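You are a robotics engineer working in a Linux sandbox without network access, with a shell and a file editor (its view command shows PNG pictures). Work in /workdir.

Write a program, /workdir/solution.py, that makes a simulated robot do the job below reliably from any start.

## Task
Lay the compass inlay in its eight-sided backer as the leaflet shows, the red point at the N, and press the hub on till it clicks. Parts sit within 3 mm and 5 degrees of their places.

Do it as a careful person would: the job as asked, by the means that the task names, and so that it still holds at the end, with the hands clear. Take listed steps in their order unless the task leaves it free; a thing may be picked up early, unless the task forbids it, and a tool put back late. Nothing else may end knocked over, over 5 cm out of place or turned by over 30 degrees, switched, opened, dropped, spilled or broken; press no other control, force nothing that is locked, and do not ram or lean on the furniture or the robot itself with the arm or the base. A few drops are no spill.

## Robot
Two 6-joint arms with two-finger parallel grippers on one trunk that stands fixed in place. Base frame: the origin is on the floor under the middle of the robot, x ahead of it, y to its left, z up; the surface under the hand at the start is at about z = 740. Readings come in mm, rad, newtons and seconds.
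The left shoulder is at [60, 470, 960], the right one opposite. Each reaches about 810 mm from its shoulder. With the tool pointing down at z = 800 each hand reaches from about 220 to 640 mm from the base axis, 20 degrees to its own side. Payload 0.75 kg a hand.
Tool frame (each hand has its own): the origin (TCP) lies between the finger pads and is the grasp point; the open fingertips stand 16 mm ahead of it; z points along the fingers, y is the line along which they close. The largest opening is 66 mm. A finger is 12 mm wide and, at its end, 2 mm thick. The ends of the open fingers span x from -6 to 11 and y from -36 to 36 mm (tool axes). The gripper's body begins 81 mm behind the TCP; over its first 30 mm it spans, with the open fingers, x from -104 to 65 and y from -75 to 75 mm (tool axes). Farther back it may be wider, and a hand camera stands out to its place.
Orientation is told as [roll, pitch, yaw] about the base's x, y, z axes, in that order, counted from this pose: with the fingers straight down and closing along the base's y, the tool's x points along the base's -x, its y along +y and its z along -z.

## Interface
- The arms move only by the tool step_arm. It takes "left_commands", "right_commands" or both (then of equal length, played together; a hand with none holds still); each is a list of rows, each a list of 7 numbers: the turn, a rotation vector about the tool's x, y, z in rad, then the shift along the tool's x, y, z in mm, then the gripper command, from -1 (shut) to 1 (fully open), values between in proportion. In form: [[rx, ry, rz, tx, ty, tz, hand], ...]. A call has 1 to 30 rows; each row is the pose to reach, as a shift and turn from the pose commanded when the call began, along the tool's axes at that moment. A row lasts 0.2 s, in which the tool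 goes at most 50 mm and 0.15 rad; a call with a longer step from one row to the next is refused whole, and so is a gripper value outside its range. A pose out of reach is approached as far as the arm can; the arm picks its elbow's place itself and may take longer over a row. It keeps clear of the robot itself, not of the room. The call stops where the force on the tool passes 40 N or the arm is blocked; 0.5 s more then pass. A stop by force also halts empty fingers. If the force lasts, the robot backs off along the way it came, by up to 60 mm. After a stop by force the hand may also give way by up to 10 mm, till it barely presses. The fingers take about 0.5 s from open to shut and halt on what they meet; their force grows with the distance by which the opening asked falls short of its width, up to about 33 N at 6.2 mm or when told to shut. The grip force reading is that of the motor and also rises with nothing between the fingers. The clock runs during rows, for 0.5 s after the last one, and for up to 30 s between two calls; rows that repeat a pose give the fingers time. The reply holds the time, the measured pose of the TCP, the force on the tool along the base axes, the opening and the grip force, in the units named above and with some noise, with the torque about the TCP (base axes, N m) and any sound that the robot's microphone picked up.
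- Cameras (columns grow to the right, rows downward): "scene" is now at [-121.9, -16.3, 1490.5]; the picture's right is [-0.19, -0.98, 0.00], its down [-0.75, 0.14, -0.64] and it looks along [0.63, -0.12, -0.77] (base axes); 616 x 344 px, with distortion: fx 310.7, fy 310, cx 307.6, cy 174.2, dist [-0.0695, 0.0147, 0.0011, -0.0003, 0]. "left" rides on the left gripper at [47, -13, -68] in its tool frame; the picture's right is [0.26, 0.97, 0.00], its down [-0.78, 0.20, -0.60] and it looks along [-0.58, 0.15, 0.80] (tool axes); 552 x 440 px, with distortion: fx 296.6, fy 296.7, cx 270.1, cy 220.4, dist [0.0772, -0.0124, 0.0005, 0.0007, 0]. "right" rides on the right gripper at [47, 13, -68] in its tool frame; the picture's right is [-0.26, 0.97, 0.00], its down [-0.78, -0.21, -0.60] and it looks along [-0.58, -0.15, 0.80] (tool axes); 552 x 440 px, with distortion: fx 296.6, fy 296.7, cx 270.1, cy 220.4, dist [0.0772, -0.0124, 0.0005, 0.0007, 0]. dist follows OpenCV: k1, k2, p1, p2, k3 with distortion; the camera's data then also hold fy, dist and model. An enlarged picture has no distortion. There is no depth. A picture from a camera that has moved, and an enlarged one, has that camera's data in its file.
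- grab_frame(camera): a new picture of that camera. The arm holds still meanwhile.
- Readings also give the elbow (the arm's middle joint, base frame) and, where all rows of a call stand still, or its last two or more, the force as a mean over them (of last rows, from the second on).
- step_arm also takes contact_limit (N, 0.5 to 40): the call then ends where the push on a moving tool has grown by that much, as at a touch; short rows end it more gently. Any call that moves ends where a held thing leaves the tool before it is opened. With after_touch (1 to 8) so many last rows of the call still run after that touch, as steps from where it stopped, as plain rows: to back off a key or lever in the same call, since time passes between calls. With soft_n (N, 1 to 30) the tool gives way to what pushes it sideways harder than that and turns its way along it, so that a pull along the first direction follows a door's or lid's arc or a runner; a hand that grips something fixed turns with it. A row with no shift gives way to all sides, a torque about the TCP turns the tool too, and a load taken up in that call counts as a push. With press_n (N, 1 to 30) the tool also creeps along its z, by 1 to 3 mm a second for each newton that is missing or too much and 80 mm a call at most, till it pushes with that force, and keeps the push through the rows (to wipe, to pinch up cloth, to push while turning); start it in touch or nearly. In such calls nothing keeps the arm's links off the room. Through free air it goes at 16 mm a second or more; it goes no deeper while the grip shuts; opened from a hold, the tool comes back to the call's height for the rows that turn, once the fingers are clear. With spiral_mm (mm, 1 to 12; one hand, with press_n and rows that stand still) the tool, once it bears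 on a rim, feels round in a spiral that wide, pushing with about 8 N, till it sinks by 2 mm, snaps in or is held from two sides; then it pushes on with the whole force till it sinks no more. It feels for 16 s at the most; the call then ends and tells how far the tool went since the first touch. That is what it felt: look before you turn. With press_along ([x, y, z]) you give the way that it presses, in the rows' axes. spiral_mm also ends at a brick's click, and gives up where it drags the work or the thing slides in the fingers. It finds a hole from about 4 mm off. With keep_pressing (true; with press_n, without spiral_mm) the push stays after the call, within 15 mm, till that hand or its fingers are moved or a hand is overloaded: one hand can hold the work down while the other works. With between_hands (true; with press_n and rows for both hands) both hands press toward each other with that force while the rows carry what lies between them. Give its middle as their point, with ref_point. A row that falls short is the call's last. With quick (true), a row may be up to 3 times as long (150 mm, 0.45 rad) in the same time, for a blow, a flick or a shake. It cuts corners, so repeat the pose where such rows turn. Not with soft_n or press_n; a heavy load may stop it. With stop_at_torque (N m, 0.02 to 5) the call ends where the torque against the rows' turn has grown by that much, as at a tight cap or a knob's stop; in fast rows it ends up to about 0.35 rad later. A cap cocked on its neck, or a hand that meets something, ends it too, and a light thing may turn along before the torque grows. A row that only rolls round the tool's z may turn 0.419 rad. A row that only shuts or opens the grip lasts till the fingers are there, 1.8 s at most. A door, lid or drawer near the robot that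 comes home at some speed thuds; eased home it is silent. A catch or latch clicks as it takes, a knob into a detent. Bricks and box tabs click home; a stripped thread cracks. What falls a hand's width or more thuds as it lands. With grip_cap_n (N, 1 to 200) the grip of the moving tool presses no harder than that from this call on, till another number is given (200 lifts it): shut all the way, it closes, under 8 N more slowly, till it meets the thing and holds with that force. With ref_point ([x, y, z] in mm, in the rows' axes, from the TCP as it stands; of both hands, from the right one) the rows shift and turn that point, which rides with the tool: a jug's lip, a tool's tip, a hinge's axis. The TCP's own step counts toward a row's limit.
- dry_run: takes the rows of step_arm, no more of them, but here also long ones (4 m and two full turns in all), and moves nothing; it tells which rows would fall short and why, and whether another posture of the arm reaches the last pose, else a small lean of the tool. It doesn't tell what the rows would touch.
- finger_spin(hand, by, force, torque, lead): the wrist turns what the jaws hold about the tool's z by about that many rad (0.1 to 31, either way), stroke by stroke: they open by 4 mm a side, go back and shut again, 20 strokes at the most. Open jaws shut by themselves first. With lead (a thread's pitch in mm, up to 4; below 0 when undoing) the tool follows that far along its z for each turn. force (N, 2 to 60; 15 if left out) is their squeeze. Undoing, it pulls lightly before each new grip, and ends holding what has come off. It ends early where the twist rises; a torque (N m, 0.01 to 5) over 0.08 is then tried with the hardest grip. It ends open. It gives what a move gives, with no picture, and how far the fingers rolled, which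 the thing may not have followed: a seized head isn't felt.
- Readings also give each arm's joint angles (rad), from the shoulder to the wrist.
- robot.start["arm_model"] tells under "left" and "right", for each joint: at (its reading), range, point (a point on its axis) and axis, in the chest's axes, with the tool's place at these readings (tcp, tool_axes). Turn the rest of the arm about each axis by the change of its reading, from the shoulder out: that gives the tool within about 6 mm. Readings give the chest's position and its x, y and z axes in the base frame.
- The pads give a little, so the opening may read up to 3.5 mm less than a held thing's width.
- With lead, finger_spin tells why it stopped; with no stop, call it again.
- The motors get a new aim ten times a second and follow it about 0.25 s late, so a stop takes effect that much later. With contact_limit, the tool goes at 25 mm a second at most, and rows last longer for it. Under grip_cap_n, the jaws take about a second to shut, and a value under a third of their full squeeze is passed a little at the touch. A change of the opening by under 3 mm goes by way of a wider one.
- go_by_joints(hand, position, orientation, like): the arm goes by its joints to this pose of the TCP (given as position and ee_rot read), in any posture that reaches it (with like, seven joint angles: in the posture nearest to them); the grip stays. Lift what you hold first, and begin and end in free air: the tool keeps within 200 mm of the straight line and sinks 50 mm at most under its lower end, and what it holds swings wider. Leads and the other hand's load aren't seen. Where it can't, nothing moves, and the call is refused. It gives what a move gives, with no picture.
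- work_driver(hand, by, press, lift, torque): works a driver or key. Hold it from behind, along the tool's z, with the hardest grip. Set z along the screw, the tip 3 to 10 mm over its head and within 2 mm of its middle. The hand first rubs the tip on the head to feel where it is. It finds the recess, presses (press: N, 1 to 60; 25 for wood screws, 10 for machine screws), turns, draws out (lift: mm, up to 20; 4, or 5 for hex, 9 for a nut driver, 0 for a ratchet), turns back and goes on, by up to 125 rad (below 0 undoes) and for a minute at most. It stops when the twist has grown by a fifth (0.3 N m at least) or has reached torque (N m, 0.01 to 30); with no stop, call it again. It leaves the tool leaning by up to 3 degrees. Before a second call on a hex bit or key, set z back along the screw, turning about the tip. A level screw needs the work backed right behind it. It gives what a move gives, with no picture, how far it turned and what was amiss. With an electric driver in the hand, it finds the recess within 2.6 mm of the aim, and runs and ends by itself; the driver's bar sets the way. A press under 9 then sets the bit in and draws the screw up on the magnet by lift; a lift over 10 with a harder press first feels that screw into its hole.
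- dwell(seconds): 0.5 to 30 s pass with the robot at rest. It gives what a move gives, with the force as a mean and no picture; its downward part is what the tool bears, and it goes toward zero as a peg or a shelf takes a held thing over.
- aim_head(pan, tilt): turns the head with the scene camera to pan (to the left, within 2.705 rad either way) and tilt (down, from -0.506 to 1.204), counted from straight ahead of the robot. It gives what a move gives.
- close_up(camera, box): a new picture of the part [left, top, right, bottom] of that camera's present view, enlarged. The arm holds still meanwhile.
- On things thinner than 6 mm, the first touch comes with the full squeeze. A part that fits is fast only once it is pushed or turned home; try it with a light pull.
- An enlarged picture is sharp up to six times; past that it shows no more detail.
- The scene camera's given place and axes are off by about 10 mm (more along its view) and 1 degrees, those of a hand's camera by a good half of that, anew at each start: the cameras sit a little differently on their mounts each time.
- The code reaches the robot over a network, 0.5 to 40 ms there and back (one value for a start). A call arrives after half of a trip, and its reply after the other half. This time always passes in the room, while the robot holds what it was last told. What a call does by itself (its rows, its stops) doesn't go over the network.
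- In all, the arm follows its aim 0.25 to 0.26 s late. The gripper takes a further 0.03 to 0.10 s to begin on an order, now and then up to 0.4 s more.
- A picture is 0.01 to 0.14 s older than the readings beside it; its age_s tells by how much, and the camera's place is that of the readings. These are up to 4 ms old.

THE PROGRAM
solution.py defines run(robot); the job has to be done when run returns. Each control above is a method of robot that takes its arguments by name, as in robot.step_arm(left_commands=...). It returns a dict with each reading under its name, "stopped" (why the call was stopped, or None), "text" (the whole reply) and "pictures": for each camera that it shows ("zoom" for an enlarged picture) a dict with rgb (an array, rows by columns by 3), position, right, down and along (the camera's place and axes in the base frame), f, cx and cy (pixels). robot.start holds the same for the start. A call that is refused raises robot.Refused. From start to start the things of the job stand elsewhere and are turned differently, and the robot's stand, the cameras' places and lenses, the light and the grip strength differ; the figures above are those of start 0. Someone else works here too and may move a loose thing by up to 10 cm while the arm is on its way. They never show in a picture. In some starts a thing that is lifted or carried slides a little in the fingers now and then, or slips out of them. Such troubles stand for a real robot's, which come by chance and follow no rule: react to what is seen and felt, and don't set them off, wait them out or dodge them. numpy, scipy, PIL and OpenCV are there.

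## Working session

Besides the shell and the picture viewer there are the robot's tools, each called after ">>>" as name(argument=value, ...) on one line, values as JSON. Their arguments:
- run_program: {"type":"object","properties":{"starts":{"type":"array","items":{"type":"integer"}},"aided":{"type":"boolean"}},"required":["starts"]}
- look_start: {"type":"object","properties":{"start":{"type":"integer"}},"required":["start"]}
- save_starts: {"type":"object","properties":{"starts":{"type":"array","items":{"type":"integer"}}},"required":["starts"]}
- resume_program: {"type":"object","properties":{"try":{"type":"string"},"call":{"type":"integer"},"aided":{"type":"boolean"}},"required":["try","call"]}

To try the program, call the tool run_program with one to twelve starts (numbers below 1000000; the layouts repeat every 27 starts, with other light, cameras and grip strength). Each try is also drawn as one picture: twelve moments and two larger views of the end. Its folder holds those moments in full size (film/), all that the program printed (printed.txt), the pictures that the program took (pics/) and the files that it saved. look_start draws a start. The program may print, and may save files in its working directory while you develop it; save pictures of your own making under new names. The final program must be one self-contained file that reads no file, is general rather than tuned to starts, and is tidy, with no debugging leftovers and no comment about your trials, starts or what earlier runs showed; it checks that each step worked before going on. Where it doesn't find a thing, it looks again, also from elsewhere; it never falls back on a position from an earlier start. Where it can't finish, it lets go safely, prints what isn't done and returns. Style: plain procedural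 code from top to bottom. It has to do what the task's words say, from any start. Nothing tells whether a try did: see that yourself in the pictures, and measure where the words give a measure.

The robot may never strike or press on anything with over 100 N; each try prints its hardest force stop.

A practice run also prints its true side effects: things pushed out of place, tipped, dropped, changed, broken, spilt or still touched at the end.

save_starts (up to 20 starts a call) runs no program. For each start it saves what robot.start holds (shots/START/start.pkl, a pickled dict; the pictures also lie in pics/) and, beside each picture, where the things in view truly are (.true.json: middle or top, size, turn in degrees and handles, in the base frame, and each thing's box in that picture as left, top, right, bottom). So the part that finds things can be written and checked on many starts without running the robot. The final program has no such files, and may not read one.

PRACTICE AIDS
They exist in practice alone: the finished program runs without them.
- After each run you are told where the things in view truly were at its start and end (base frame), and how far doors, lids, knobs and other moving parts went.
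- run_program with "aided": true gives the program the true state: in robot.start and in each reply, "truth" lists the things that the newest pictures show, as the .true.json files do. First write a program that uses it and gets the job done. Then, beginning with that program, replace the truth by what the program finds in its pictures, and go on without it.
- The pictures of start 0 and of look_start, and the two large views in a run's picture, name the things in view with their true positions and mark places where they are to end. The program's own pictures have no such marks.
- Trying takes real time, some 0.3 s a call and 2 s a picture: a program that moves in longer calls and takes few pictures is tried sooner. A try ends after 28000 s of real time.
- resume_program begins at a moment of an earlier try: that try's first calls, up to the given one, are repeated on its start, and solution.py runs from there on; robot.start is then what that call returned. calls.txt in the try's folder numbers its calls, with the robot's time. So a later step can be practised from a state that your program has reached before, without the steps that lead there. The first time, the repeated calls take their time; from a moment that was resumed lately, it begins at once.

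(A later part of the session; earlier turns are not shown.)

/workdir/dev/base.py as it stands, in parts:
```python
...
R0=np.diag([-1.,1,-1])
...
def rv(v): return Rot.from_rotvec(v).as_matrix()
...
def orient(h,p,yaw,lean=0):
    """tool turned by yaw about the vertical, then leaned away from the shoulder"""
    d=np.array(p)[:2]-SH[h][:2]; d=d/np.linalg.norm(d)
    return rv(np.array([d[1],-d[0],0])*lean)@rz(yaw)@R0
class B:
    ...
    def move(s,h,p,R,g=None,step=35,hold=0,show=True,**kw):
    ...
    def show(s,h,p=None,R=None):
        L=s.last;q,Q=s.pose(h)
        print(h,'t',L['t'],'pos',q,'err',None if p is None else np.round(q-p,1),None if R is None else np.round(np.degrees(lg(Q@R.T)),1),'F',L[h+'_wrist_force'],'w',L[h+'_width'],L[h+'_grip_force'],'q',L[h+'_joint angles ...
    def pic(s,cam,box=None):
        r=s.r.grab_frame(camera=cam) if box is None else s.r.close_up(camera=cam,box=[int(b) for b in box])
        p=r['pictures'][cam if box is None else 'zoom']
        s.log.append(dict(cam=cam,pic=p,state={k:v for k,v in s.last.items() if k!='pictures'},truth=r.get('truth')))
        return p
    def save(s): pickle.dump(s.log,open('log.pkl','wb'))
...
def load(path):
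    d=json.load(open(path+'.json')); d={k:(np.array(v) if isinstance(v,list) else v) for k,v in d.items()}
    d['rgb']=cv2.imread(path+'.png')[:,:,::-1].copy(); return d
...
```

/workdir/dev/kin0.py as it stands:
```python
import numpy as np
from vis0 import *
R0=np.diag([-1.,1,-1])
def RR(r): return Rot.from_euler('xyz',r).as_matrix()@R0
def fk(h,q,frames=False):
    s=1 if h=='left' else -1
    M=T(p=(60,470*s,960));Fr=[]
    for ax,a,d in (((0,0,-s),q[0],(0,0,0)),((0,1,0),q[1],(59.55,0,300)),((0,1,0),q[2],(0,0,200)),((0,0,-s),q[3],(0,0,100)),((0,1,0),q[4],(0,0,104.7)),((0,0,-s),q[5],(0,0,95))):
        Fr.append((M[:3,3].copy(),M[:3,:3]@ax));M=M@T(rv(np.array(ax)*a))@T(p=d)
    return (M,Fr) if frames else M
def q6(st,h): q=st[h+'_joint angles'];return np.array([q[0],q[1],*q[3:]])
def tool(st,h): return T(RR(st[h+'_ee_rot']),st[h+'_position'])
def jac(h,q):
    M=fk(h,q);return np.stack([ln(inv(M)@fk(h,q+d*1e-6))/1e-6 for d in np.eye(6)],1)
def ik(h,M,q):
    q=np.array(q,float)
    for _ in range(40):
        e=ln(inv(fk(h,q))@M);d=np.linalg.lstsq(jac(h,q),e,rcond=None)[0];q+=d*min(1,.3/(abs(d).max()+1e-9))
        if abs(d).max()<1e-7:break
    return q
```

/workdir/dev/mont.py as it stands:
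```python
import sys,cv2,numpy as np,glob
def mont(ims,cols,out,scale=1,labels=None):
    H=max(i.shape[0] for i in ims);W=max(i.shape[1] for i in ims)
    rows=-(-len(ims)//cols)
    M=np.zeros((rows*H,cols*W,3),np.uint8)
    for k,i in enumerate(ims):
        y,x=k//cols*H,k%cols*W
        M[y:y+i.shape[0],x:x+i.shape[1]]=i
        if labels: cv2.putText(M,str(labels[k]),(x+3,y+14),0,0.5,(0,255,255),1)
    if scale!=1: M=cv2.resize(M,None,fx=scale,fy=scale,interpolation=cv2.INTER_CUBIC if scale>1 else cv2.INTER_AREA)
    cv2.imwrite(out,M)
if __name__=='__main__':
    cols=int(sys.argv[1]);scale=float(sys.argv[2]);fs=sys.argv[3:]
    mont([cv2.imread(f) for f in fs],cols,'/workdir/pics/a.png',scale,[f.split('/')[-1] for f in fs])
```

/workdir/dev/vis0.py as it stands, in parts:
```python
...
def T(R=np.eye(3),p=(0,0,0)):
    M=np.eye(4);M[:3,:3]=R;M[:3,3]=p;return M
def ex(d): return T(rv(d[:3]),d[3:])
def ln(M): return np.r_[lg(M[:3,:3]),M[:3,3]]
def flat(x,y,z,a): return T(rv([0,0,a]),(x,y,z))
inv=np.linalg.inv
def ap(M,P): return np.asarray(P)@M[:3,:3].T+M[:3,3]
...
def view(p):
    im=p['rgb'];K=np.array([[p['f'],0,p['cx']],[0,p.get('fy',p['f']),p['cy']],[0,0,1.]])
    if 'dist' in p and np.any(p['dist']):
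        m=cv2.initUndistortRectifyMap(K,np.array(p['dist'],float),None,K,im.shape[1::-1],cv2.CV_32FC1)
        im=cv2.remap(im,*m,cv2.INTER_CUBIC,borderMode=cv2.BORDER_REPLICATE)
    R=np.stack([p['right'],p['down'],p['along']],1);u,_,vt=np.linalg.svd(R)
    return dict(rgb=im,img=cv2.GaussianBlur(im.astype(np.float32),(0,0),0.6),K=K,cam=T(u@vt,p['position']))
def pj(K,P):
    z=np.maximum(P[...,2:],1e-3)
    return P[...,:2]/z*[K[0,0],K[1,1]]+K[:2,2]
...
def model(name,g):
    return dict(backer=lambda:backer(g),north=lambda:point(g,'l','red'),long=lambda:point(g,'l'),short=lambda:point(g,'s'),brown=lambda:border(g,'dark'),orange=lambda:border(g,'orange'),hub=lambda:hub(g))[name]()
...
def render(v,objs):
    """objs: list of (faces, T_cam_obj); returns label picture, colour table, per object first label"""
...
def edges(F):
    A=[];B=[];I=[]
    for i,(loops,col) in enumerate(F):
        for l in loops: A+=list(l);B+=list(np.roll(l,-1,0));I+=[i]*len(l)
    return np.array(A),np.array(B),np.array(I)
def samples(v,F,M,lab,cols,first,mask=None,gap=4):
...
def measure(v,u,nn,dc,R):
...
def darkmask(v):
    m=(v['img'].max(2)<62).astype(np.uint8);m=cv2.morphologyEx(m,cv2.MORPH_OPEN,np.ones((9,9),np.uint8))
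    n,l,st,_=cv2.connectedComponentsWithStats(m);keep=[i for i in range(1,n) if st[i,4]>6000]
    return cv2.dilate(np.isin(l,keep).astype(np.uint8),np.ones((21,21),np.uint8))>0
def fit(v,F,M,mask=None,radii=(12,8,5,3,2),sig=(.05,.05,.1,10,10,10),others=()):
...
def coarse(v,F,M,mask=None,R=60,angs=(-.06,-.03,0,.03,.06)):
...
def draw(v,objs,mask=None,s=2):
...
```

```bash
cd /workdir; cat runs/007_start0/printed.txt | head -75
```

```text
right t 1.9 pos [ 333.3 -418.7 1048.3] err [ 3.3  1.3 -1.7] [ 0.1 -0.1 -0.2] F [3.2, 0.1, 0.6] w 65.7 0.0 q [0.183, -0.267, 0.0, 1.895, 0.002, 1.511, 0.187] None []
t: 3.4
left_position: [466.8, 95.8, 821.8]
left_ee_rot: [0.012, 0.024, -0.291]
left_wrist_force: [-2.9, 3.9, 0.5]
left_ft_torque: [0.05, 0.04, -0.01]
left_width: 66.0
left_grip_force: 0.0
left_joint angles: [0.744, 0.885, 0.0, 0.965, 0.0, 1.319, 0.452]
left_elbow: [257.9, 290.5, 1102.4]
right_position: [332.8, -418.7, 1048.2]
right_ee_rot: [0.004, 0.0, -0.002]
right_wrist_force: [2.6, 0.7, 0.7]
right_ft_torque: [-0.03, -0.07, -0.05]
right_width: 65.7
right_grip_force: 0.0
right_joint angles: [0.183, -0.269, 0.0, 1.897, 0.003, 1.513, 0.185]
right_elbow: [37.6, -472.7, 1260.9]
chest position: [-0.3, -0.0, 959.8]
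chest axes: [[1.0, 0.0, 0.0], [0.0, 1.0, 0.0], [0.0, 0.0, 1.0]]
head pan, tilt: [-0.188, 0.874]
 [0. 0. 0. 0. 0. 0.] [-3.6  8.6 13.7  0.6  4.1  5.1] [-2.9, 3.1, 0.7] [467.0, 95.3, 821.3]
 [ 4.  4. -4.  4.  4.  4.] [ 2.   8.9 13.4  0.7 -0.4  4.7] [-1.3, 0.0, 0.6] [465.6, 92.4, 821.2]
 [ 8.  8. -8.  8.  8.  8.] [ 7.1 14.8  8.   1.6  5.4  7.6] [-3.5, 3.6, 0.1] [463.2, 90.5, 819.5]
 [ 12.  12. -12.  12.  12.  12.] [ 8.3 20.3 -0.3 10.4 11.7  8.5] [-4.2, 3.6, 0.3] [461.8, 88.6, 818.8]
 [ 16.  16. -16.  16.  16.  16.] [14.8 21.3 -0.4  9.6 11.3 12.2] [-2.6, 2.0, 0.8] [459.4, 86.1, 818.3]
 [ 20.  20. -20.  20.  20.  20.] [15.3 27.9 -5.4 20.5 16.7 17. ] [-3.9, 4.1, 0.7] [457.3, 84.8, 816.1]
 [ 24.  24. -24.  24.  24.  24.] [23.1 31.3 -9.7 19.8 20.3 22. ] [-2.9, 3.1, 0.1] [454.4, 81.8, 815.5]
 [ 28.  28. -28.  28.  28.  28.] [ 25.2  36.1 -13.9  26.4  25.5  23.6] [-4.0, 3.2, -0.2] [452.3, 80.4, 814.1]
 [ 32.  32. -32.  32.  32.  32.] [ 31.2  40.5 -20.5  26.6  29.7  27.5] [-1.4, 0.9, 1.3] [450.2, 77.8, 813.5]
 [ 36.  36. -36.  36.  36.  36.] [ 33.4  43.3 -20.7  33.6  32.6  35.1] [-3.7, 4.3, -0.1] [447.7, 76.6, 812.1]
 [ 40.  40. -40.  40.  40.  40.] [ 39.4  46.3 -24.8  34.9  35.2  39.8] [-1.5, 1.4, 0.5] [445.3, 74.0, 811.6]
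 [ 36.  36. -36.  36.  36.  36.] [ 38.5  48.  -26.8  36.7  37.   38.6] [-3.7, 2.6, 0.3] [445.4, 74.1, 811.3]
 [ 32.  32. -32.  32.  32.  32.] [ 34.7  48.7 -29.9  31.3  38.6  35.1] [0.1, -0.5, 0.2] [447.9, 76.0, 811.7]
 [ 28.  28. -28.  28.  28.  28.] [ 30.5  48.5 -29.2  30.3  36.4  33.1] [1.0, -0.5, 0.0] [449.9, 77.6, 811.6]
 [ 24.  24. -24.  24.  24.  24.] [ 24.   47.8 -24.4  29.9  28.2  26.6] [2.6, -2.2, 0.0] [452.8, 79.9, 810.6]
 [ 20.  20. -20.  20.  20.  20.] [ 22.1  48.2 -24.3  24.8  27.9  18.8] [2.0, -2.8, -0.9] [454.2, 81.4, 810.3]
 [ 16.  16. -16.  16.  16.  16.] [ 20.4  48.3 -20.1  15.9  22.3  18. ] [3.6, -3.4, -0.3] [456.0, 83.4, 809.0]
 [ 12.  12. -12.  12.  12.  12.] [15.  47.6 -7.7 13.9 11.5 14. ] [4.1, -4.8, -1.3] [457.4, 86.7, 805.8]
 [ 8.  8. -8.  8.  8.  8.] [10.3 48.2 -6.1 10.4  9.8 10.2] [5.7, -4.8, -1.0] [459.5, 89.2, 805.0]
 [ 4.  4. -4.  4.  4.  4.] [ 6.5 45.9 -2.9  7.5  8.1  7.1] [3.6, -3.3, -1.4] [461.2, 91.3, 805.4]
 [0. 0. 0. 0. 0. 0.] [ 3.4 44.1 -4.4  1.3  8.6  5.6] [5.1, -4.9, -1.0] [463.6, 93.0, 806.8]
 [-4. -4.  4. -4. -4. -4.] [ 0.4 38.5  4.5 -3.4 -1.5  2.9] [4.6, -3.8, -1.9] [465.6, 94.7, 807.3]
 [-8. -8.  8. -8. -8. -8.] [-6.8 35.9  3.3 -4.2  1.4 -5. ] [5.7, -5.1, -1.4] [468.5, 97.6, 809.1]
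 [-12. -12.  12. -12. -12. -12.] [-10.4  25.5  15.3  -6.9 -10.2 -10.7] [5.9, -4.5, -1.5] [470.5, 99.2, 811.4]
 [-16. -16.  16. -16. -16. -16.] [-11.7  22.   20.7 -13.4 -15.8 -10.2] [4.8, -4.7, -1.3] [471.9, 100.6, 811.8]
 [-20. -20.  20. -20. -20. -20.] [-18.8  20.8  20.7 -15.9 -14.7 -16.6] [3.5, -4.6, -0.9] [474.8, 103.9, 812.5]
 [-24. -24.  24. -24. -24. -24.] [-21.6  15.4  26.  -19.6 -19.8 -23.2] [5.5, -4.5, -1.4] [476.5, 105.4, 814.0]
 [-28. -28.  28. -28. -28. -28.] [-24.2  14.7  26.6 -25.3 -19.6 -24.2] [4.0, -3.2, -1.6] [478.1, 107.4, 814.2]
 [-32. -32.  32. -32. -32. -32.] [-29.2   8.9  32.8 -31.5 -28.4 -29.1] [5.1, -4.9, 0.2] [481.3, 109.8, 815.7]
 [-36. -36.  36. -36. -36. -36.] [-31.4   5.7  35.2 -34.7 -29.5 -28.4] [3.9, -3.3, -1.3] [482.5, 111.2, 816.8]
 [-40. -40.  40. -40. -40. -40.] [-37.2   3.   37.  -37.4 -32.1 -33.3] [4.3, -3.4, -1.9] [485.2, 113.8, 817.8]
 [-36. -36.  36. -36. -36. -36.] [-37.2   3.   35.5 -37.4 -30.6 -33.3] [3.8, -3.7, -1.7] [485.3, 113.7, 818.2]
 [-32. -32.  32. -32. -32. -32.] [-35.7   3.2  37.1 -34.5 -33.7 -34.6] [5.2, -5.0, -0.9] [484.5, 112.6, 817.6]
 [-28. -28.  28. -28. -28. -28.] [-33.1   1.3  40.7 -25.1 -37.  -32.8] [0.9, -1.9, -2.0] [482.3, 110.2, 817.6]
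 [-24. -24.  24. -24. -24. -24.] [-26.8   0.4  41.5 -26.8 -30.6 -28.1] [-1.2, 0.9, -1.2] [479.2, 108.7, 817.9]
 [-20. -20.  20. -20. -20. -20.] [-21.7  -0.4  34.6 -24.7 -23.6 -23.7] [-2.7, 2.0, -0.5] [477.6, 105.8, 820.3]
 [-16. -16.  16. -16. -16. -16.] [-17.5   0.7  24.  -20.9 -13.3 -13.9] [-3.3, 3.2, 0.4] [476.2, 103.0, 822.7]
 [-12. -12.  12. -12. -12. -12.] [-14.3  -0.7  25.7 -14.3 -14.2 -13.5] [-1.8, 2.5, 0.1] [474.1, 100.8, 823.0]
 [-8. -8.  8. -8. -8. -8.] [ -9.7   0.5  23.4 -11.  -13.4 -10.8] [-0.4, 0.5, 0.6] [472.2, 98.2, 823.0]
 [-4. -4.  4. -4. -4. -4.] [-5.5  3.8 19.1 -7.9 -6.1 -9.5] [-4.3, 3.8, 1.4] [469.7, 96.5, 822.4]
 [0. 0. 0. 0. 0. 0.] [-3.2  6.6 15.1  0.6 -4.2 -2.4] [-3.6, 2.9, 0.4] [468.0, 94.1, 822.0]
hold [0. 0. 0. 0. 0. 0.] [-2.8  7.1 14.7  0.6 -4.4 -2. ] [-2.5, 3.7, 0.3] [467.9, 93.9, 821.8]
hold [0. 0. 0. 0. 0. 0.] [-2.5  7.8 13.7  0.6 -4.  -1.7] [-2.6, 3.6, 0.3] [467.9, 93.7, 821.7]
hold [0. 0. 0. 0. 0. 0.] [-2.4  8.3 13.2  0.6 -4.  -1.6] [-2.2, 2.3, -0.1] [467.9, 93.6, 821.6]
jump [ 40.  40. -40.  40.  40.  40.] [ 42.6  48.1 -25.4  36.7  35.4  38.6] [-4.6, 3.9, -0.6] [443.7, 72.6, 810.8]
hold [ 40.  40. -40.  40.  40.  40.] [ 42.8  48.7 -26.6  36.8  35.9  40.8] [-3.4, 3.6, -0.2] [443.7, 72.4, 810.8]
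jump [0. 0. 0. 0. 0. 0.] [-4.7 44.  -5.4  4.8  7.9 -1.3] [6.0, -3.8, -1.5] [466.5, 95.5, 807.1]
hold [0. 0. 0. 0. 0. 0.] [-2.6 41.4 -1.4  0.2  4.3  0. ] [3.7, -2.7, -1.4] [466.3, 95.3, 807.4]
jump [-40. -40.  40. -40. -40. -40.] [-40.8   0.4  36.7 -37.3 -31.4 -32. ] [5.5, -3.7, -0.9] [486.7, 115.1, 819.3]
hold [-40. -40.  40. -40. -40. -40.] [-40.8   0.5  37.  -39.2 -31.  -31.4] [4.8, -4.0, -1.3] [486.8, 115.5, 819.2]
jump [0. 0. 0. 0. 0. 0.] [  3.1   3.9  21.9  -3.2 -11.1  -7.1] [-4.6, 3.8, 0.6] [466.0, 92.2, 821.5]
hold [0. 0. 0. 0. 0. 0.] [ 3.3  6.3 19.4 -2.3 -9.2 -7.2] [-3.7, 4.5, 0.6] [465.8, 92.0, 820.9]
jump [ 40.  40. -40.  40.  40.  40.] [ 43.8  43.7 -18.4  35.8  33.4  38. ] [-4.3, 3.5, 0.9] [442.7, 72.9, 811.3]
hold [ 40.  40. -40.  40.  40.  40.] [ 43.3  45.3 -20.9  38.6  35.   38.9] [-5.0, 2.9, 0.2] [442.6, 72.6, 811.1]
```

```bash
cd /workdir; cat > dev/an7.py <<'EOF'
import sys; sys.path.insert(0,'/workdir/dev')
from kin0 import *
import pickle
np.set_printoptions(suppress=True,precision=2,linewidth=200)
rec,log=pickle.load(open('runs/007_start0/log.pkl','rb'))
g,names,X,C=pickle.load(open('dev/cal3.pkl','rb'))
F=model('backer',g);Wb=flat(X[0,0],X[0,1],740,X[0,2]);E=None;h='left'
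for q,qm,t,k,f in rec:
    if k is None: continue
    v=view(log[k]['pic']);m=darkmask(v)
    if E is None:
        M=coarse(v,F,inv(v['cam'])@Wb,R=50,angs=np.arange(-.15,.16,.03));mount=inv(fk(h,qm))@v['cam']
    else: M=inv(v['cam']@E)@Wb
    M,ql,n=fit(v,F,M,m,radii=(10,6,4,3,2,2));ct=Wb@inv(M);E=inv(v['cam'])@ct
    qr=ik(h,v['cam']@inv(mount),qm);qt=ik(h,ct@inv(mount),qm)
    print('%.2f'%ql,'cmd %5.0f'%((q-rec[0][0])[0]*1000),(qr-rec[0][0])*1000,'true-read',(qt-qr)*1000,(ct@inv(mount))[:3,3]-(v['cam']@inv(mount))[:3,3])
EOF
python3 dev/an7.py
```

```text
0.94 cmd     0 [-3.56  8.58 13.74  0.63  4.07  5.14] true-read [  48.99   11.8   -39.38 -126.76   24.14   31.42] [ 2.13 -5.73  6.27]
0.94 cmd     8 [ 7.61 14.98  6.6   1.49  7.12  8.33] true-read [  48.71   13.81  -42.71 -126.36   25.52   31.29] [ 2.34 -5.92  6.06]
0.92 cmd    16 [14.05 20.07  2.   10.88  9.8  11.25] true-read [  48.89   14.33  -44.83 -126.24   27.39   31.63] [ 2.21 -5.99  6.15]
0.93 cmd    24 [23.19 29.5  -6.1  19.79 17.28 22.02] true-read [  48.69   15.03  -47.22 -125.91   29.43   31.63] [ 2.23 -5.91  6.21]
0.89 cmd    32 [ 30.66  39.08 -18.    27.33  28.98  26.83] true-read [  47.91   15.38  -47.45 -125.26   29.1    31.21] [ 2.38 -5.58  5.87]
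0.89 cmd    40 [ 38.97  46.55 -25.93  35.44  37.26  39.09] true-read [  48.22   16.48  -49.26 -125.58   30.02   31.36] [ 2.3  -5.62  5.57]
0.90 cmd    32 [ 34.09  47.08 -26.97  31.03  36.7   35.96] true-read [  48.35   16.73  -49.5  -125.     30.32   31.3 ] [ 2.2  -5.77  5.6 ]
0.91 cmd    24 [ 24.21  47.93 -24.58  29.56  29.22  27.47] true-read [  47.96   15.43  -47.48 -125.36   28.8    31.07] [ 2.41 -5.6   5.77]
0.92 cmd    16 [ 19.8   48.14 -20.2   16.45  22.88  17.4 ] true-read [  48.59   14.55  -45.75 -125.75   28.29   31.03] [ 2.22 -5.81  6.08]
0.92 cmd     8 [10.57 48.11 -6.    9.73 10.39 10.4 ] true-read [  48.74   13.59  -43.94 -125.39   27.16   31.29] [ 2.25 -5.97  6.2 ]
0.92 cmd     0 [ 3.08 43.4  -2.51  2.55  6.4   4.72] true-read [  48.94   11.97  -40.92 -125.8    26.54   31.61] [ 1.99 -5.76  6.44]
0.95 cmd    -8 [-6.5  33.52  8.28 -5.96 -1.7  -3.96] true-read [  49.23   13.18  -42.71 -125.39   27.21   32.24] [ 2.11 -6.21  6.48]
0.92 cmd   -16 [-12.62  21.31  21.24 -12.31 -15.43 -11.38] true-read [  49.87   10.32  -36.5  -126.9    22.96   32.27] [ 1.78 -6.14  6.49]
0.93 cmd   -24 [-21.65  14.83  26.53 -20.22 -19.08 -24.02] true-read [  49.98   10.8   -37.32 -126.44   23.46   32.8 ] [ 1.85 -6.39  6.65]
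0.95 cmd   -32 [-28.27   6.29  36.42 -33.13 -30.34 -28.52] true-read [  49.92   10.81  -36.3  -126.61   22.73   32.05] [ 1.93 -6.48  6.66]
0.96 cmd   -40 [-36.91   1.96  38.74 -37.37 -32.03 -33.36] true-read [  49.98    9.75  -34.56 -127.38   20.99   31.97] [ 2.09 -6.47  6.89]
0.94 cmd   -32 [-35.36   1.05  41.15 -33.93 -36.02 -33.5 ] true-read [  49.57    9.38  -34.36 -127.67   21.3    32.21] [ 2.17 -6.21  6.97]
0.94 cmd   -24 [-26.78  -0.16  41.88 -25.41 -29.76 -28.12] true-read [  49.27   10.33  -35.42 -127.09   21.16   31.58] [ 2.26 -6.14  6.52]
0.94 cmd   -16 [-18.16  -0.67  26.21 -20.1  -13.86 -14.92] true-read [  49.46   11.16  -38.33 -126.66   23.87   31.5 ] [ 2.06 -6.2   6.82]
0.93 cmd    -8 [-10.44  -0.53  25.4   -9.63 -14.26 -10.9 ] true-read [  49.74   11.67  -39.65 -127.1    25.36   32.26] [ 1.85 -6.15  6.69]
0.96 cmd     0 [-3.    4.63 19.09  0.39 -6.36 -1.43] true-read [  49.22   12.97  -41.64 -126.67   25.25   31.72] [ 2.14 -6.1   6.28]
0.94 cmd     0 [-2.55  7.06 15.95  1.26 -5.08 -1.11] true-read [  49.26   13.12  -42.16 -126.74   25.74   31.74] [ 2.12 -6.11  6.32]
0.87 cmd    40 [ 42.96  48.81 -25.88  36.14  36.41  39.61] true-read [  47.29   16.49  -50.2  -125.78   30.39   30.93] [ 2.81 -5.38  5.8 ]
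0.95 cmd     0 [-4.1  42.07 -2.21  2.75  5.62 -0.42] true-read [  48.86   12.96  -41.72 -125.08   26.36   31.32] [ 2.02 -5.89  6.1 ]
0.95 cmd   -40 [-41.11   0.24  37.17 -37.65 -31.27 -32.05] true-read [  50.46    8.56  -32.89 -127.2    20.64   32.25] [ 1.71 -6.54  7.09]
0.95 cmd     0 [  3.31   3.76  22.99  -2.49 -11.3   -7.  ] true-read [  49.04   11.84  -40.63 -126.77   25.42   31.39] [ 2.11 -5.99  6.68]
0.89 cmd    40 [ 43.3   41.66 -14.93  37.97  31.66  37.62] true-read [  48.16   16.55  -49.4  -126.41   29.57   31.41] [ 2.56 -5.6   5.51]
0.94 cmd     0 [-0.8  38.16  4.28  0.29  4.23  3.62] true-read [  50.39   14.04  -43.5  -125.16   26.83   31.98] [ 1.69 -6.71  6.06]
```

```bash
cd /workdir; cat > solution.py <<'EOF'
import sys; sys.path.insert(0,'/workdir/dev')
from base import *
np.set_printoptions(suppress=True)
def run(robot):
    b=B(robot)
    b.move('right',[400,-300,950],R0,show=False)
    b.move('left',[400,300,950],R0,show=False)
    for h,sg in (('left',1),('right',-1)):
        p=[300,40*sg,840];R=orient(h,p,-1.57*sg*0+0,0)@rv([0,0,1.57*sg])
        b.move(h,np.array(p)+[0,0,60],R,show=False);b.move(h,p,R,show=False)
        for w in (66,45,33,24,10):
            b.last=robot.step_arm(**{h+'_commands':[[0]*6+[w/33-1]]*3});b.show(h);b.pic(h)
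        b.move(h,[400,300*sg,950],R0,g=1,show=False)
    b.save()
EOF
```

```text
(no output)
```

>>> run_program(starts=[0,3,4])

```text
start 0: the program ran to its end; ended at 30 s after 28 calls; force stops 0; side effects: none; picture: runs/008_start0/film.png
truly, at the start (base frame, mm): north point middle [675.0, 211.0, 751.0], turned -83.0 degrees; long point middle [564.0, 268.0, 751.0], turned -93.0 degrees; long point middle [745.0, 279.0, 751.0], turned -95.0 degrees; long point middle [560.0, 447.0, 751.0], turned -107.0 degrees; short point middle [456.0, 222.0, 751.0], turned -113.0 degrees; short point middle [507.0, 319.0, 751.0], turned 92.0 degrees; short point middle [350.0, 299.0, 751.0], turned -4.0 degrees; short point middle [456.0, 415.0, 751.0], turned -94.0 degrees; brown border piece middle [455.0, -208.0, 751.0], turned 167.0 degrees; orange border piece middle [715.0, -280.0, 751.0], turned -2.0 degrees; brown border piece middle [492.0, -368.0, 751.0], turned -1.0 degrees; orange border piece middle [639.0, -431.0, 751.0], turned 31.0 degrees; brown border piece middle [405.0, -283.0, 751.0], turned 11.0 degrees; orange border piece middle [654.0, -202.0, 751.0], turned -8.0 degrees; brown border piece middle [657.0, -342.0, 751.0], turned 3.0 degrees; orange border piece middle [336.0, -387.0, 751.0], turned -161.0 degrees
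truly, at the end (base frame, mm): north point middle [675.0, 211.0, 751.0], turned -83.0 degrees; long point middle [564.0, 268.0, 751.0], turned -93.0 degrees; long point middle [745.0, 279.0, 751.0], turned -95.0 degrees; long point middle [560.0, 447.0, 751.0], turned -107.0 degrees; short point middle [456.0, 222.0, 751.0], turned -113.0 degrees; short point middle [507.0, 319.0, 751.0], turned 92.0 degrees; short point middle [350.0, 299.0, 751.0], turned -4.0 degrees; short point middle [456.0, 415.0, 751.0], turned -94.0 degrees; brown border piece middle [455.0, -208.0, 751.0], turned 167.0 degrees; orange border piece middle [715.0, -280.0, 751.0], turned -2.0 degrees; brown border piece middle [492.0, -368.0, 751.0], turned -1.0 degrees; orange border piece middle [639.0, -431.0, 751.0], turned 31.0 degrees; brown border piece middle [405.0, -283.0, 751.0], turned 11.0 degrees; orange border piece middle [654.0, -202.0, 751.0], turned -8.0 degrees; brown border piece middle [657.0, -342.0, 751.0], turned 3.0 degrees; orange border piece middle [336.0, -387.0, 751.0], turned -161.0 degrees
left t 7.8 pos [301.6  36.2 844.1] err None None F [0.4, -0.1, 0.1] w 66.0 0.0 q [1.063, 0.62, 0.0, 1.382, -0.002, 1.131, -0.515] None []
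left t 9.2 pos [301.7  36.  843.7] err None None F [-0.2, -0.3, 0.5] w 45.0 0.1 q [1.063, 0.62, 0.0, 1.384, -0.002, 1.127, -0.515] None []
left t 10.6 pos [301.7  36.1 843.2] err None None F [0.2, -0.7, 0.7] w 32.6 0.0 q [1.063, 0.621, 0.0, 1.384, -0.002, 1.127, -0.515] None []
left t 11.9 pos [301.7  36.2 842.9] err None None F [0.8, 0.0, 1.2] w 23.7 0.1 q [1.063, 0.621, 0.0, 1.386, -0.002, 1.127, -0.515] None []
left t 13.3 pos [301.7  36.4 842.8] err None None F [0.8, -1.2, 0.7] w 9.9 0.1 q [1.063, 0.621, 0.0, 1.386, -0.003, 1.127, -0.515] None []
right t 21.6 pos [302.1 -37.  843.5] err None None F [0.0, 0.3, 1.0] w 65.7 0.0 q [1.065, 0.618, 0.0, 1.389, -0.007, 1.127, -0.506] None []
right t 22.9 pos [301.4 -37.4 842.6] err None None F [-1.1, -1.4, 0.2] w 45.0 0.0 q [1.065, 0.62, 0.0, 1.389, -0.007, 1.127, -0.506] None []
right t 24.3 pos [301.4 -37.4 841.6] err None None F [0.7, 1.9, 0.8] w 33.0 0.1 q [1.063, 0.62, 0.0, 1.393, -0.005, 1.124, -0.508] None []
right t 25.7 pos [300.8 -39.1 840.7] err None None F [-1.2, -2.5, -0.3] w 24.1 0.0 q [1.063, 0.623, 0.0, 1.391, -0.005, 1.131, -0.51] None []
right t 27.0 pos [301.1 -39.2 840.7] err None None F [-0.9, -0.5, 0.3] w 10.2 0.0 q [1.063, 0.623, 0.0, 1.391, -0.005, 1.131, -0.51] None []

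start 3: the program ran to its end; ended at 31 s after 28 calls; force stops 0; side effects: none; picture: runs/008_start3/film.png
truly, at the start (base frame, mm): north point middle [624.0, 158.0, 751.0], turned -84.0 degrees; long point middle [654.0, 224.0, 751.0], turned -95.0 degrees; long point middle [561.0, 291.0, 751.0], turned 87.0 degrees; long point middle [551.0, 428.0, 751.0], turned 121.0 degrees; short point middle [503.0, 171.0, 751.0], turned -90.0 degrees; short point middle [399.0, 142.0, 751.0], turned -88.0 degrees; short point middle [387.0, 278.0, 751.0], turned 119.0 degrees; short point middle [460.0, 332.0, 751.0], turned 14.0 degrees; brown border piece middle [560.0, -249.0, 751.0], turned 179.0 degrees; orange border piece middle [743.0, -300.0, 751.0], turned -4.0 degrees; brown border piece middle [322.0, -268.0, 751.0], turned 141.0 degrees; orange border piece middle [649.0, -457.0, 751.0], turned 6.0 degrees; brown border piece middle [677.0, -533.0, 751.0], turned -158.0 degrees; orange border piece middle [550.0, -315.0, 751.0], turned 179.0 degrees; brown border piece middle [720.0, -361.0, 751.0], turned 5.0 degrees; orange border piece middle [429.0, -437.0, 751.0], turned 5.0 degrees
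truly, at the end (base frame, mm): north point middle [624.0, 158.0, 751.0], turned -84.0 degrees; long point middle [654.0, 224.0, 751.0], turned -95.0 degrees; long point middle [561.0, 291.0, 751.0], turned 87.0 degrees; long point middle [551.0, 428.0, 751.0], turned 121.0 degrees; short point middle [503.0, 171.0, 751.0], turned -90.0 degrees; short point middle [399.0, 142.0, 751.0], turned -88.0 degrees; short point middle [387.0, 278.0, 751.0], turned 119.0 degrees; short point middle [460.0, 332.0, 751.0], turned 14.0 degrees; brown border piece middle [560.0, -249.0, 751.0], turned 179.0 degrees; orange border piece middle [743.0, -300.0, 751.0], turned -4.0 degrees; brown border piece middle [322.0, -268.0, 751.0], turned 141.0 degrees; orange border piece middle [649.0, -457.0, 751.0], turned 6.0 degrees; brown border piece middle [677.0, -533.0, 751.0], turned -158.0 degrees; orange border piece middle [550.0, -315.0, 751.0], turned 179.0 degrees; brown border piece middle [720.0, -361.0, 751.0], turned 5.0 degrees; orange border piece middle [429.0, -437.0, 751.0], turned 5.0 degrees
left t 8.7 pos [302.4  36.3 846. ] err None None F [0.8, 0.2, 1.5] w 66.0 0.1 q [1.063, 0.616, 0.0, 1.384, -0.005, 1.131, -0.508] None []
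left t 10.1 pos [301.6  36.6 843.9] err None None F [-1.0, 1.0, 0.9] w 45.3 0.1 q [1.063, 0.62, 0.0, 1.384, -0.003, 1.131, -0.508] None []
left t 11.5 pos [302.   36.9 843.7] err None None F [-0.2, 0.5, 0.0] w 32.8 0.1 q [1.063, 0.62, 0.0, 1.384, -0.005, 1.131, -0.508] None []
left t 13.0 pos [302.5  37.  843.7] err None None F [-0.2, 0.7, 0.2] w 23.9 0.0 q [1.061, 0.62, 0.0, 1.386, -0.002, 1.131, -0.513] None []
left t 14.4 pos [302.8  37.3 843.5] err None None F [-0.2, -0.2, -0.4] w 10.0 0.1 q [1.061, 0.62, 0.0, 1.386, -0.003, 1.131, -0.513] None []
right t 22.8 pos [302.8 -34.5 842.2] err None None F [-0.3, -1.0, 1.5] w 65.8 0.1 q [1.065, 0.625, 0.0, 1.381, -0.007, 1.122, -0.51] None []
right t 24.2 pos [302.8 -34.8 841.4] err None None F [-0.6, -1.0, 1.4] w 45.1 0.1 q [1.063, 0.627, 0.0, 1.381, -0.005, 1.122, -0.513] None []
right t 25.4 pos [303.2 -35.1 841.2] err None None F [-0.4, -1.6, 0.3] w 33.0 0.1 q [1.063, 0.627, 0.0, 1.381, -0.007, 1.122, -0.513] None []
right t 26.8 pos [302.4 -35.5 840.8] err None None F [-0.9, -2.9, 0.1] w 24.1 0.0 q [1.063, 0.628, 0.0, 1.381, -0.005, 1.126, -0.513] None []
right t 28.1 pos [302.9 -35.  840.6] err None None F [0.1, -0.1, 0.8] w 9.9 0.1 q [1.063, 0.628, 0.0, 1.381, -0.005, 1.121, -0.513] None []

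start 4: the program ran to its end; ended at 30 s after 28 calls; force stops 0; side effects: none; picture: runs/008_start4/film.png
truly, at the start (base frame, mm): north point middle [646.0, 211.0, 751.0], turned -99.0 degrees; long point middle [645.0, 294.0, 751.0], turned -93.0 degrees; long point middle [759.0, 369.0, 751.0], turned -92.0 degrees; long point middle [580.0, 469.0, 751.0], turned 28.0 degrees; short point middle [495.0, 218.0, 751.0], turned -85.0 degrees; short point middle [517.0, 273.0, 751.0], turned -80.0 degrees; short point middle [478.0, 339.0, 751.0], turned -71.0 degrees; short point middle [373.0, 439.0, 751.0], turned -34.0 degrees; brown border piece middle [451.0, -223.0, 751.0], turned 165.0 degrees; orange border piece middle [629.0, -265.0, 751.0], turned 2.0 degrees; brown border piece middle [471.0, -297.0, 751.0], turned 3.0 degrees; orange border piece middle [579.0, -448.0, 751.0], turned 124.0 degrees; brown border piece middle [301.0, -374.0, 751.0], turned -37.0 degrees; orange border piece middle [639.0, -206.0, 751.0], turned -4.0 degrees; brown border piece middle [706.0, -340.0, 751.0], turned 5.0 degrees; orange border piece middle [301.0, -89.0, 751.0], turned -68.0 degrees
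truly, at the end (base frame, mm): north point middle [646.0, 211.0, 751.0], turned -99.0 degrees; long point middle [645.0, 294.0, 751.0], turned -93.0 degrees; long point middle [759.0, 369.0, 751.0], turned -92.0 degrees; long point middle [580.0, 469.0, 751.0], turned 28.0 degrees; short point middle [495.0, 218.0, 751.0], turned -85.0 degrees; short point middle [517.0, 273.0, 751.0], turned -80.0 degrees; short point middle [478.0, 339.0, 751.0], turned -71.0 degrees; short point middle [373.0, 439.0, 751.0], turned -34.0 degrees; brown border piece middle [451.0, -223.0, 751.0], turned 165.0 degrees; orange border piece middle [629.0, -265.0, 751.0], turned 2.0 degrees; brown border piece middle [471.0, -297.0, 751.0], turned 3.0 degrees; orange border piece middle [579.0, -448.0, 751.0], turned 124.0 degrees; brown border piece middle [301.0, -374.0, 751.0], turned -37.0 degrees; orange border piece middle [639.0, -206.0, 751.0], turned -4.0 degrees; brown border piece middle [706.0, -340.0, 751.0], turned 5.0 degrees; orange border piece middle [301.0, -89.0, 751.0], turned -68.0 degrees
left t 8.4 pos [302.5  38.2 844.4] err None None F [0.6, -1.1, 1.9] w 66.3 0.1 q [1.061, 0.614, 0.0, 1.393, -0.005, 1.127, -0.517] None []
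left t 9.7 pos [302.3  39.2 843. ] err None None F [0.5, -1.2, 0.6] w 45.1 0.1 q [1.061, 0.614, 0.0, 1.396, -0.005, 1.124, -0.517] None []
left t 11.0 pos [302.1  38.9 841.1] err None None F [1.1, -1.5, 1.0] w 32.9 0.0 q [1.061, 0.616, 0.0, 1.4, -0.003, 1.117, -0.515] None []
left t 12.3 pos [302.2  39.1 840.9] err None None F [-0.4, 0.7, 1.3] w 24.2 0.0 q [1.061, 0.618, 0.0, 1.4, -0.005, 1.119, -0.515] None []
left t 13.7 pos [302.3  39.2 840.8] err None None F [-0.4, 1.2, -0.3] w 10.3 0.0 q [1.061, 0.618, 0.0, 1.4, -0.005, 1.119, -0.515] None []
right t 21.9 pos [303.2 -35.7 845.5] err None None F [0.8, 0.0, 0.4] w 66.1 0.1 q [1.065, 0.618, 0.0, 1.382, -0.01, 1.127, -0.506] None []
right t 23.2 pos [302.7 -36.1 844.7] err None None F [-0.7, -0.1, 1.1] w 45.1 0.0 q [1.065, 0.618, 0.0, 1.384, -0.009, 1.127, -0.506] None []
right t 24.6 pos [302.7 -36.3 843.7] err None None F [0.1, -1.2, 0.5] w 32.9 0.2 q [1.065, 0.62, 0.0, 1.384, -0.009, 1.127, -0.506] None []
right t 25.9 pos [301.5 -35.7 843.3] err None None F [0.4, 1.0, 0.7] w 24.0 0.0 q [1.065, 0.62, 0.0, 1.386, -0.003, 1.124, -0.518] None []
right t 27.0 pos [301.9 -36.1 843.1] err None None F [0.3, 0.2, 0.4] w 9.9 0.0 q [1.065, 0.621, 0.0, 1.386, -0.005, 1.124, -0.51] None []
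```

```bash
cd /workdir; ls runs; python3 dev/mont.py 5 0.7 $(ls runs/008_start0/pics/*.png | tail -n +4) $(ls runs/009_start3/pics/*.png | tail -n +4)
```

```text
002_start1
003_start0
004_start0
005_start0
006_start0
007_start0
008_start0
008_start3
008_start4ls: cannot access 'runs/009_start3/pics/*.png': No such file or directory
```

View /workdir/pics/a.png

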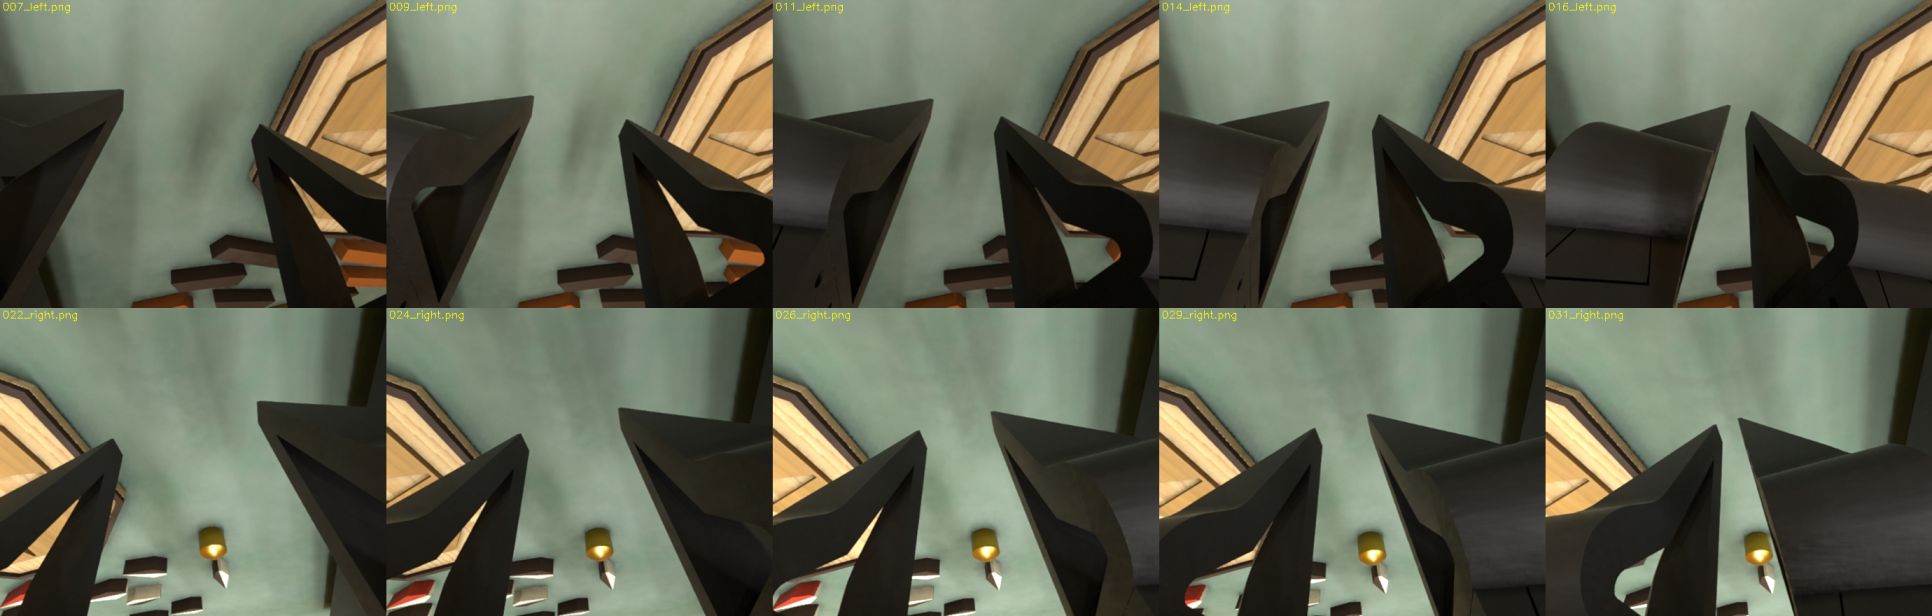

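```bash
cd /workdir; cat > dev/cal5.py <<'EOF'
import sys; sys.path.insert(0,'/workdir/dev')
from kin0 import *
from mont import mont
import pickle
np.set_printoptions(suppress=True,precision=2,linewidth=200)
g=dict(zt=16,xa=-2,xb=8,t0=2,xa1=-8,xb1=18,t1=14,xb2=18,xb3=8,y0=0,y1=0);keys=list(g)
ps=dict(zt=.3,y0=1,y1=1)
def fingers(g,w):
    F=[];zb=-15
    for sg in(1,-1):
        a=np.array([(g['xa'],g['y0'],g['zt']),(g['xb'],g['y0'],g['zt']),(g['xb3'],g['t0'],g['zt']),(g['xa'],g['t0'],g['zt'])],float)
        b=np.array([(g['xa1'],g['y1'],zb),(g['xb1'],g['y1'],zb),(g['xb2'],g['t1'],zb),(g['xa1'],g['t1'],zb)],float)
        a[:,1]=(a[:,1]+w/2)*sg;b[:,1]=(b[:,1]+w/2)*sg
        if sg<0:a,b=a[::-1],b[::-1]
        F+=[([np.array([b[i],b[(i+1)%4],a[(i+1)%4],a[i]])],'finger') for i in range(4)]+[([a],'finger'),([b[::-1]],'finger')]
    return F
D=[];M0=[]
NOM={}
for h in('left','right'):
    ms=[]
    for s in range(20):
        st=pickle.load(open(f'shots/{s}/start.pkl','rb'));ms.append(ln(inv(tool(st,h))@view(st['pictures'][h])['cam']))
    NOM[h]=ex(np.mean(ms,0));print(h,np.mean(ms,0).round(4).tolist(),np.std(ms,0))
for s in range(20):
    st=pickle.load(open(f'shots/{s}/start.pkl','rb'))
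    for h in('left','right'):
        v=view(st['pictures'][h]);D.append((len(M0),v,66))
        if s in(0,3,4):
            for L in pickle.load(open(f'runs/008_start{s}/log.pkl','rb')):
                if L['cam']==h and L['state'][h+'_width']>20: D.append((len(M0),view(L['pic']),L['state'][h+'_width']))
        M0.append(inv(NOM[h]))
X=np.zeros((len(M0),6))
def MM(i,x): return ex(np.r_[x[:3],0,0,0])@M0[i]@T(p=x[3:])
for R in (30,20,12,8,5,4,3,2,2):
    NP=len(keys)+X.size;H=np.zeros((NP,NP));b=np.zeros(NP);stt=[]
    for i,v,w in D:
        F=fingers(g,w);M=MM(i,X[i]);lab,cols,first=render(v,[(F,M)]);e,t,u,nn,dc=samples(v,F,M,lab,cols,1,None,3)
        A,B,I=edges(F);k=(A[e,2]>0)|(B[e,2]>0);k&=(A[e]+t[:,None]*(B-A)[e])[:,2]>-8;e,t,u,nn,dc=e[k],t[k],u[k],nn[k],dc[k]
        off,ok,_=measure(v,u,nn,dc,R);P=A[e]+t[:,None]*(B-A)[e]
        f=lambda M,P:((pj(v['K'],ap(M,P))-u)*nn).sum(1)
        J=np.zeros((len(e),len(keys)+6))
        for k,kk in enumerate(keys):
            A2,B2,_=edges(fingers({**g,kk:g[kk]+1e-4},w));J[:,k]=f(M,A2[e]+t[:,None]*(B2-A2)[e])/1e-4
        for k in range(6): J[:,len(keys)+k]=f(MM(i,X[i]+np.eye(6)[k]*1e-5),P)/1e-5
        wt=ok/(1+(off/(R*.4))**2)**2/2**2;idx=np.r_[np.arange(len(keys)),len(keys)+6*i+np.arange(6)]
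        H[np.ix_(idx,idx)]+=J.T@(wt[:,None]*J);b[idx]+=J.T@(wt*off);stt+=list(off[ok])
    sg=np.r_[[ps.get(k,3) for k in keys],np.tile([.007]*3+[3]*3,len(M0))]
    H+=np.diag(1/sg**2);b[len(keys):]-=X.ravel()/sg[len(keys):]**2;b[0]-=(g['zt']-16)/.3**2
    d=np.linalg.solve(H,b)
    for k,kk in enumerate(keys): g[kk]+=d[k]
    X+=d[len(keys):].reshape(-1,6);print(R,len(stt),np.median(np.abs(stt)))
print({k:round(float(g[k]),2) for k in keys},np.sqrt(np.diag(inv(H)))[:len(keys)+18])
print(np.c_[np.degrees(X[:,:3]),X[:,3:]][:12],X.mean(0),X.std(0),X[::2].mean(0),X[1::2].mean(0))
mont([draw(v,[(fingers(g,w),MM(i,X[i]))],s=1.1) for i,v,w in D[1:13:2]+D[10:16]],3,'pics/a.png')
EOF
python3 dev/cal5.py
```

```text
left [-0.5436, -0.4181, 1.2643, 47.6845, -12.6937, -66.2891] [0.   0.   0.   0.86 0.26 0.66]
right [-0.4482, -0.5823, 1.7589, 47.6435, 12.5555, -67.9551] [0.   0.   0.   0.49 0.55 0.15]
30 7343 7.896859804498417
20 6457 1.764937180160267
12 6460 0.6177689066166414
8 6398 0.3459184728890698
5 6412 0.27304642458585915
4 6460 0.22690209542244194
3 6424 0.2025800995337667
2 6421 0.17163218253245444
2 6521 0.1647910574520357
{'zt': 16.41, 'xa': -0.53, 'xb': 9.77, 't0': 1.59, 'xa1': -11.93, 'xb1': 19.24, 't1': 15.97, 'xb2': 15.42, 'xb3': 9.48, 'y0': -0.12, 'y1': 3.04} [0.26 0.46 0.46 0.45 0.52 0.46 0.73 0.53 0.49 0.06 0.12 0.   0.   0.   0.59 0.5  0.43 0.   0.   0.   0.54 0.41 0.4  0.01 0.01 0.   0.64 0.66 0.56]
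[[ 0.16 -0.06 -0.09 -0.85  0.83  8.9 ]
 [-0.2   0.   -0.42  0.22 -1.19  0.86]
 [ 0.19 -0.05 -0.17  2.24 -1.47  5.59]
 [ 0.08 -0.   -0.1   2.25  3.05 -8.12]
 [ 0.01 -0.12 -0.03 -0.73 -3.59 -1.57]
 [-0.03 -0.15 -0.18  2.7  -3.36 -2.37]
 [-0.31 -0.09  0.24 -1.18  4.69  5.76]
 [ 0.43  0.28  0.38  2.6   0.03 -4.89]
 [ 0.19  0.14 -0.11  3.07 -0.06  3.66]
 [ 0.05  0.07 -0.22 -5.53 -6.06  8.74]
 [ 0.21 -0.18 -0.06  0.32 -4.05  7.21]
 [ 0.09 -0.08  0.02  5.71 -0.29  0.53]] [ 0.   -0.   -0.    0.   -0.39  1.04] [0.   0.   0.01 3.37 2.93 4.79] [ 0.   -0.    0.    1.1  -0.5   2.54] [-0.    0.   -0.   -1.1  -0.28 -0.46]
```

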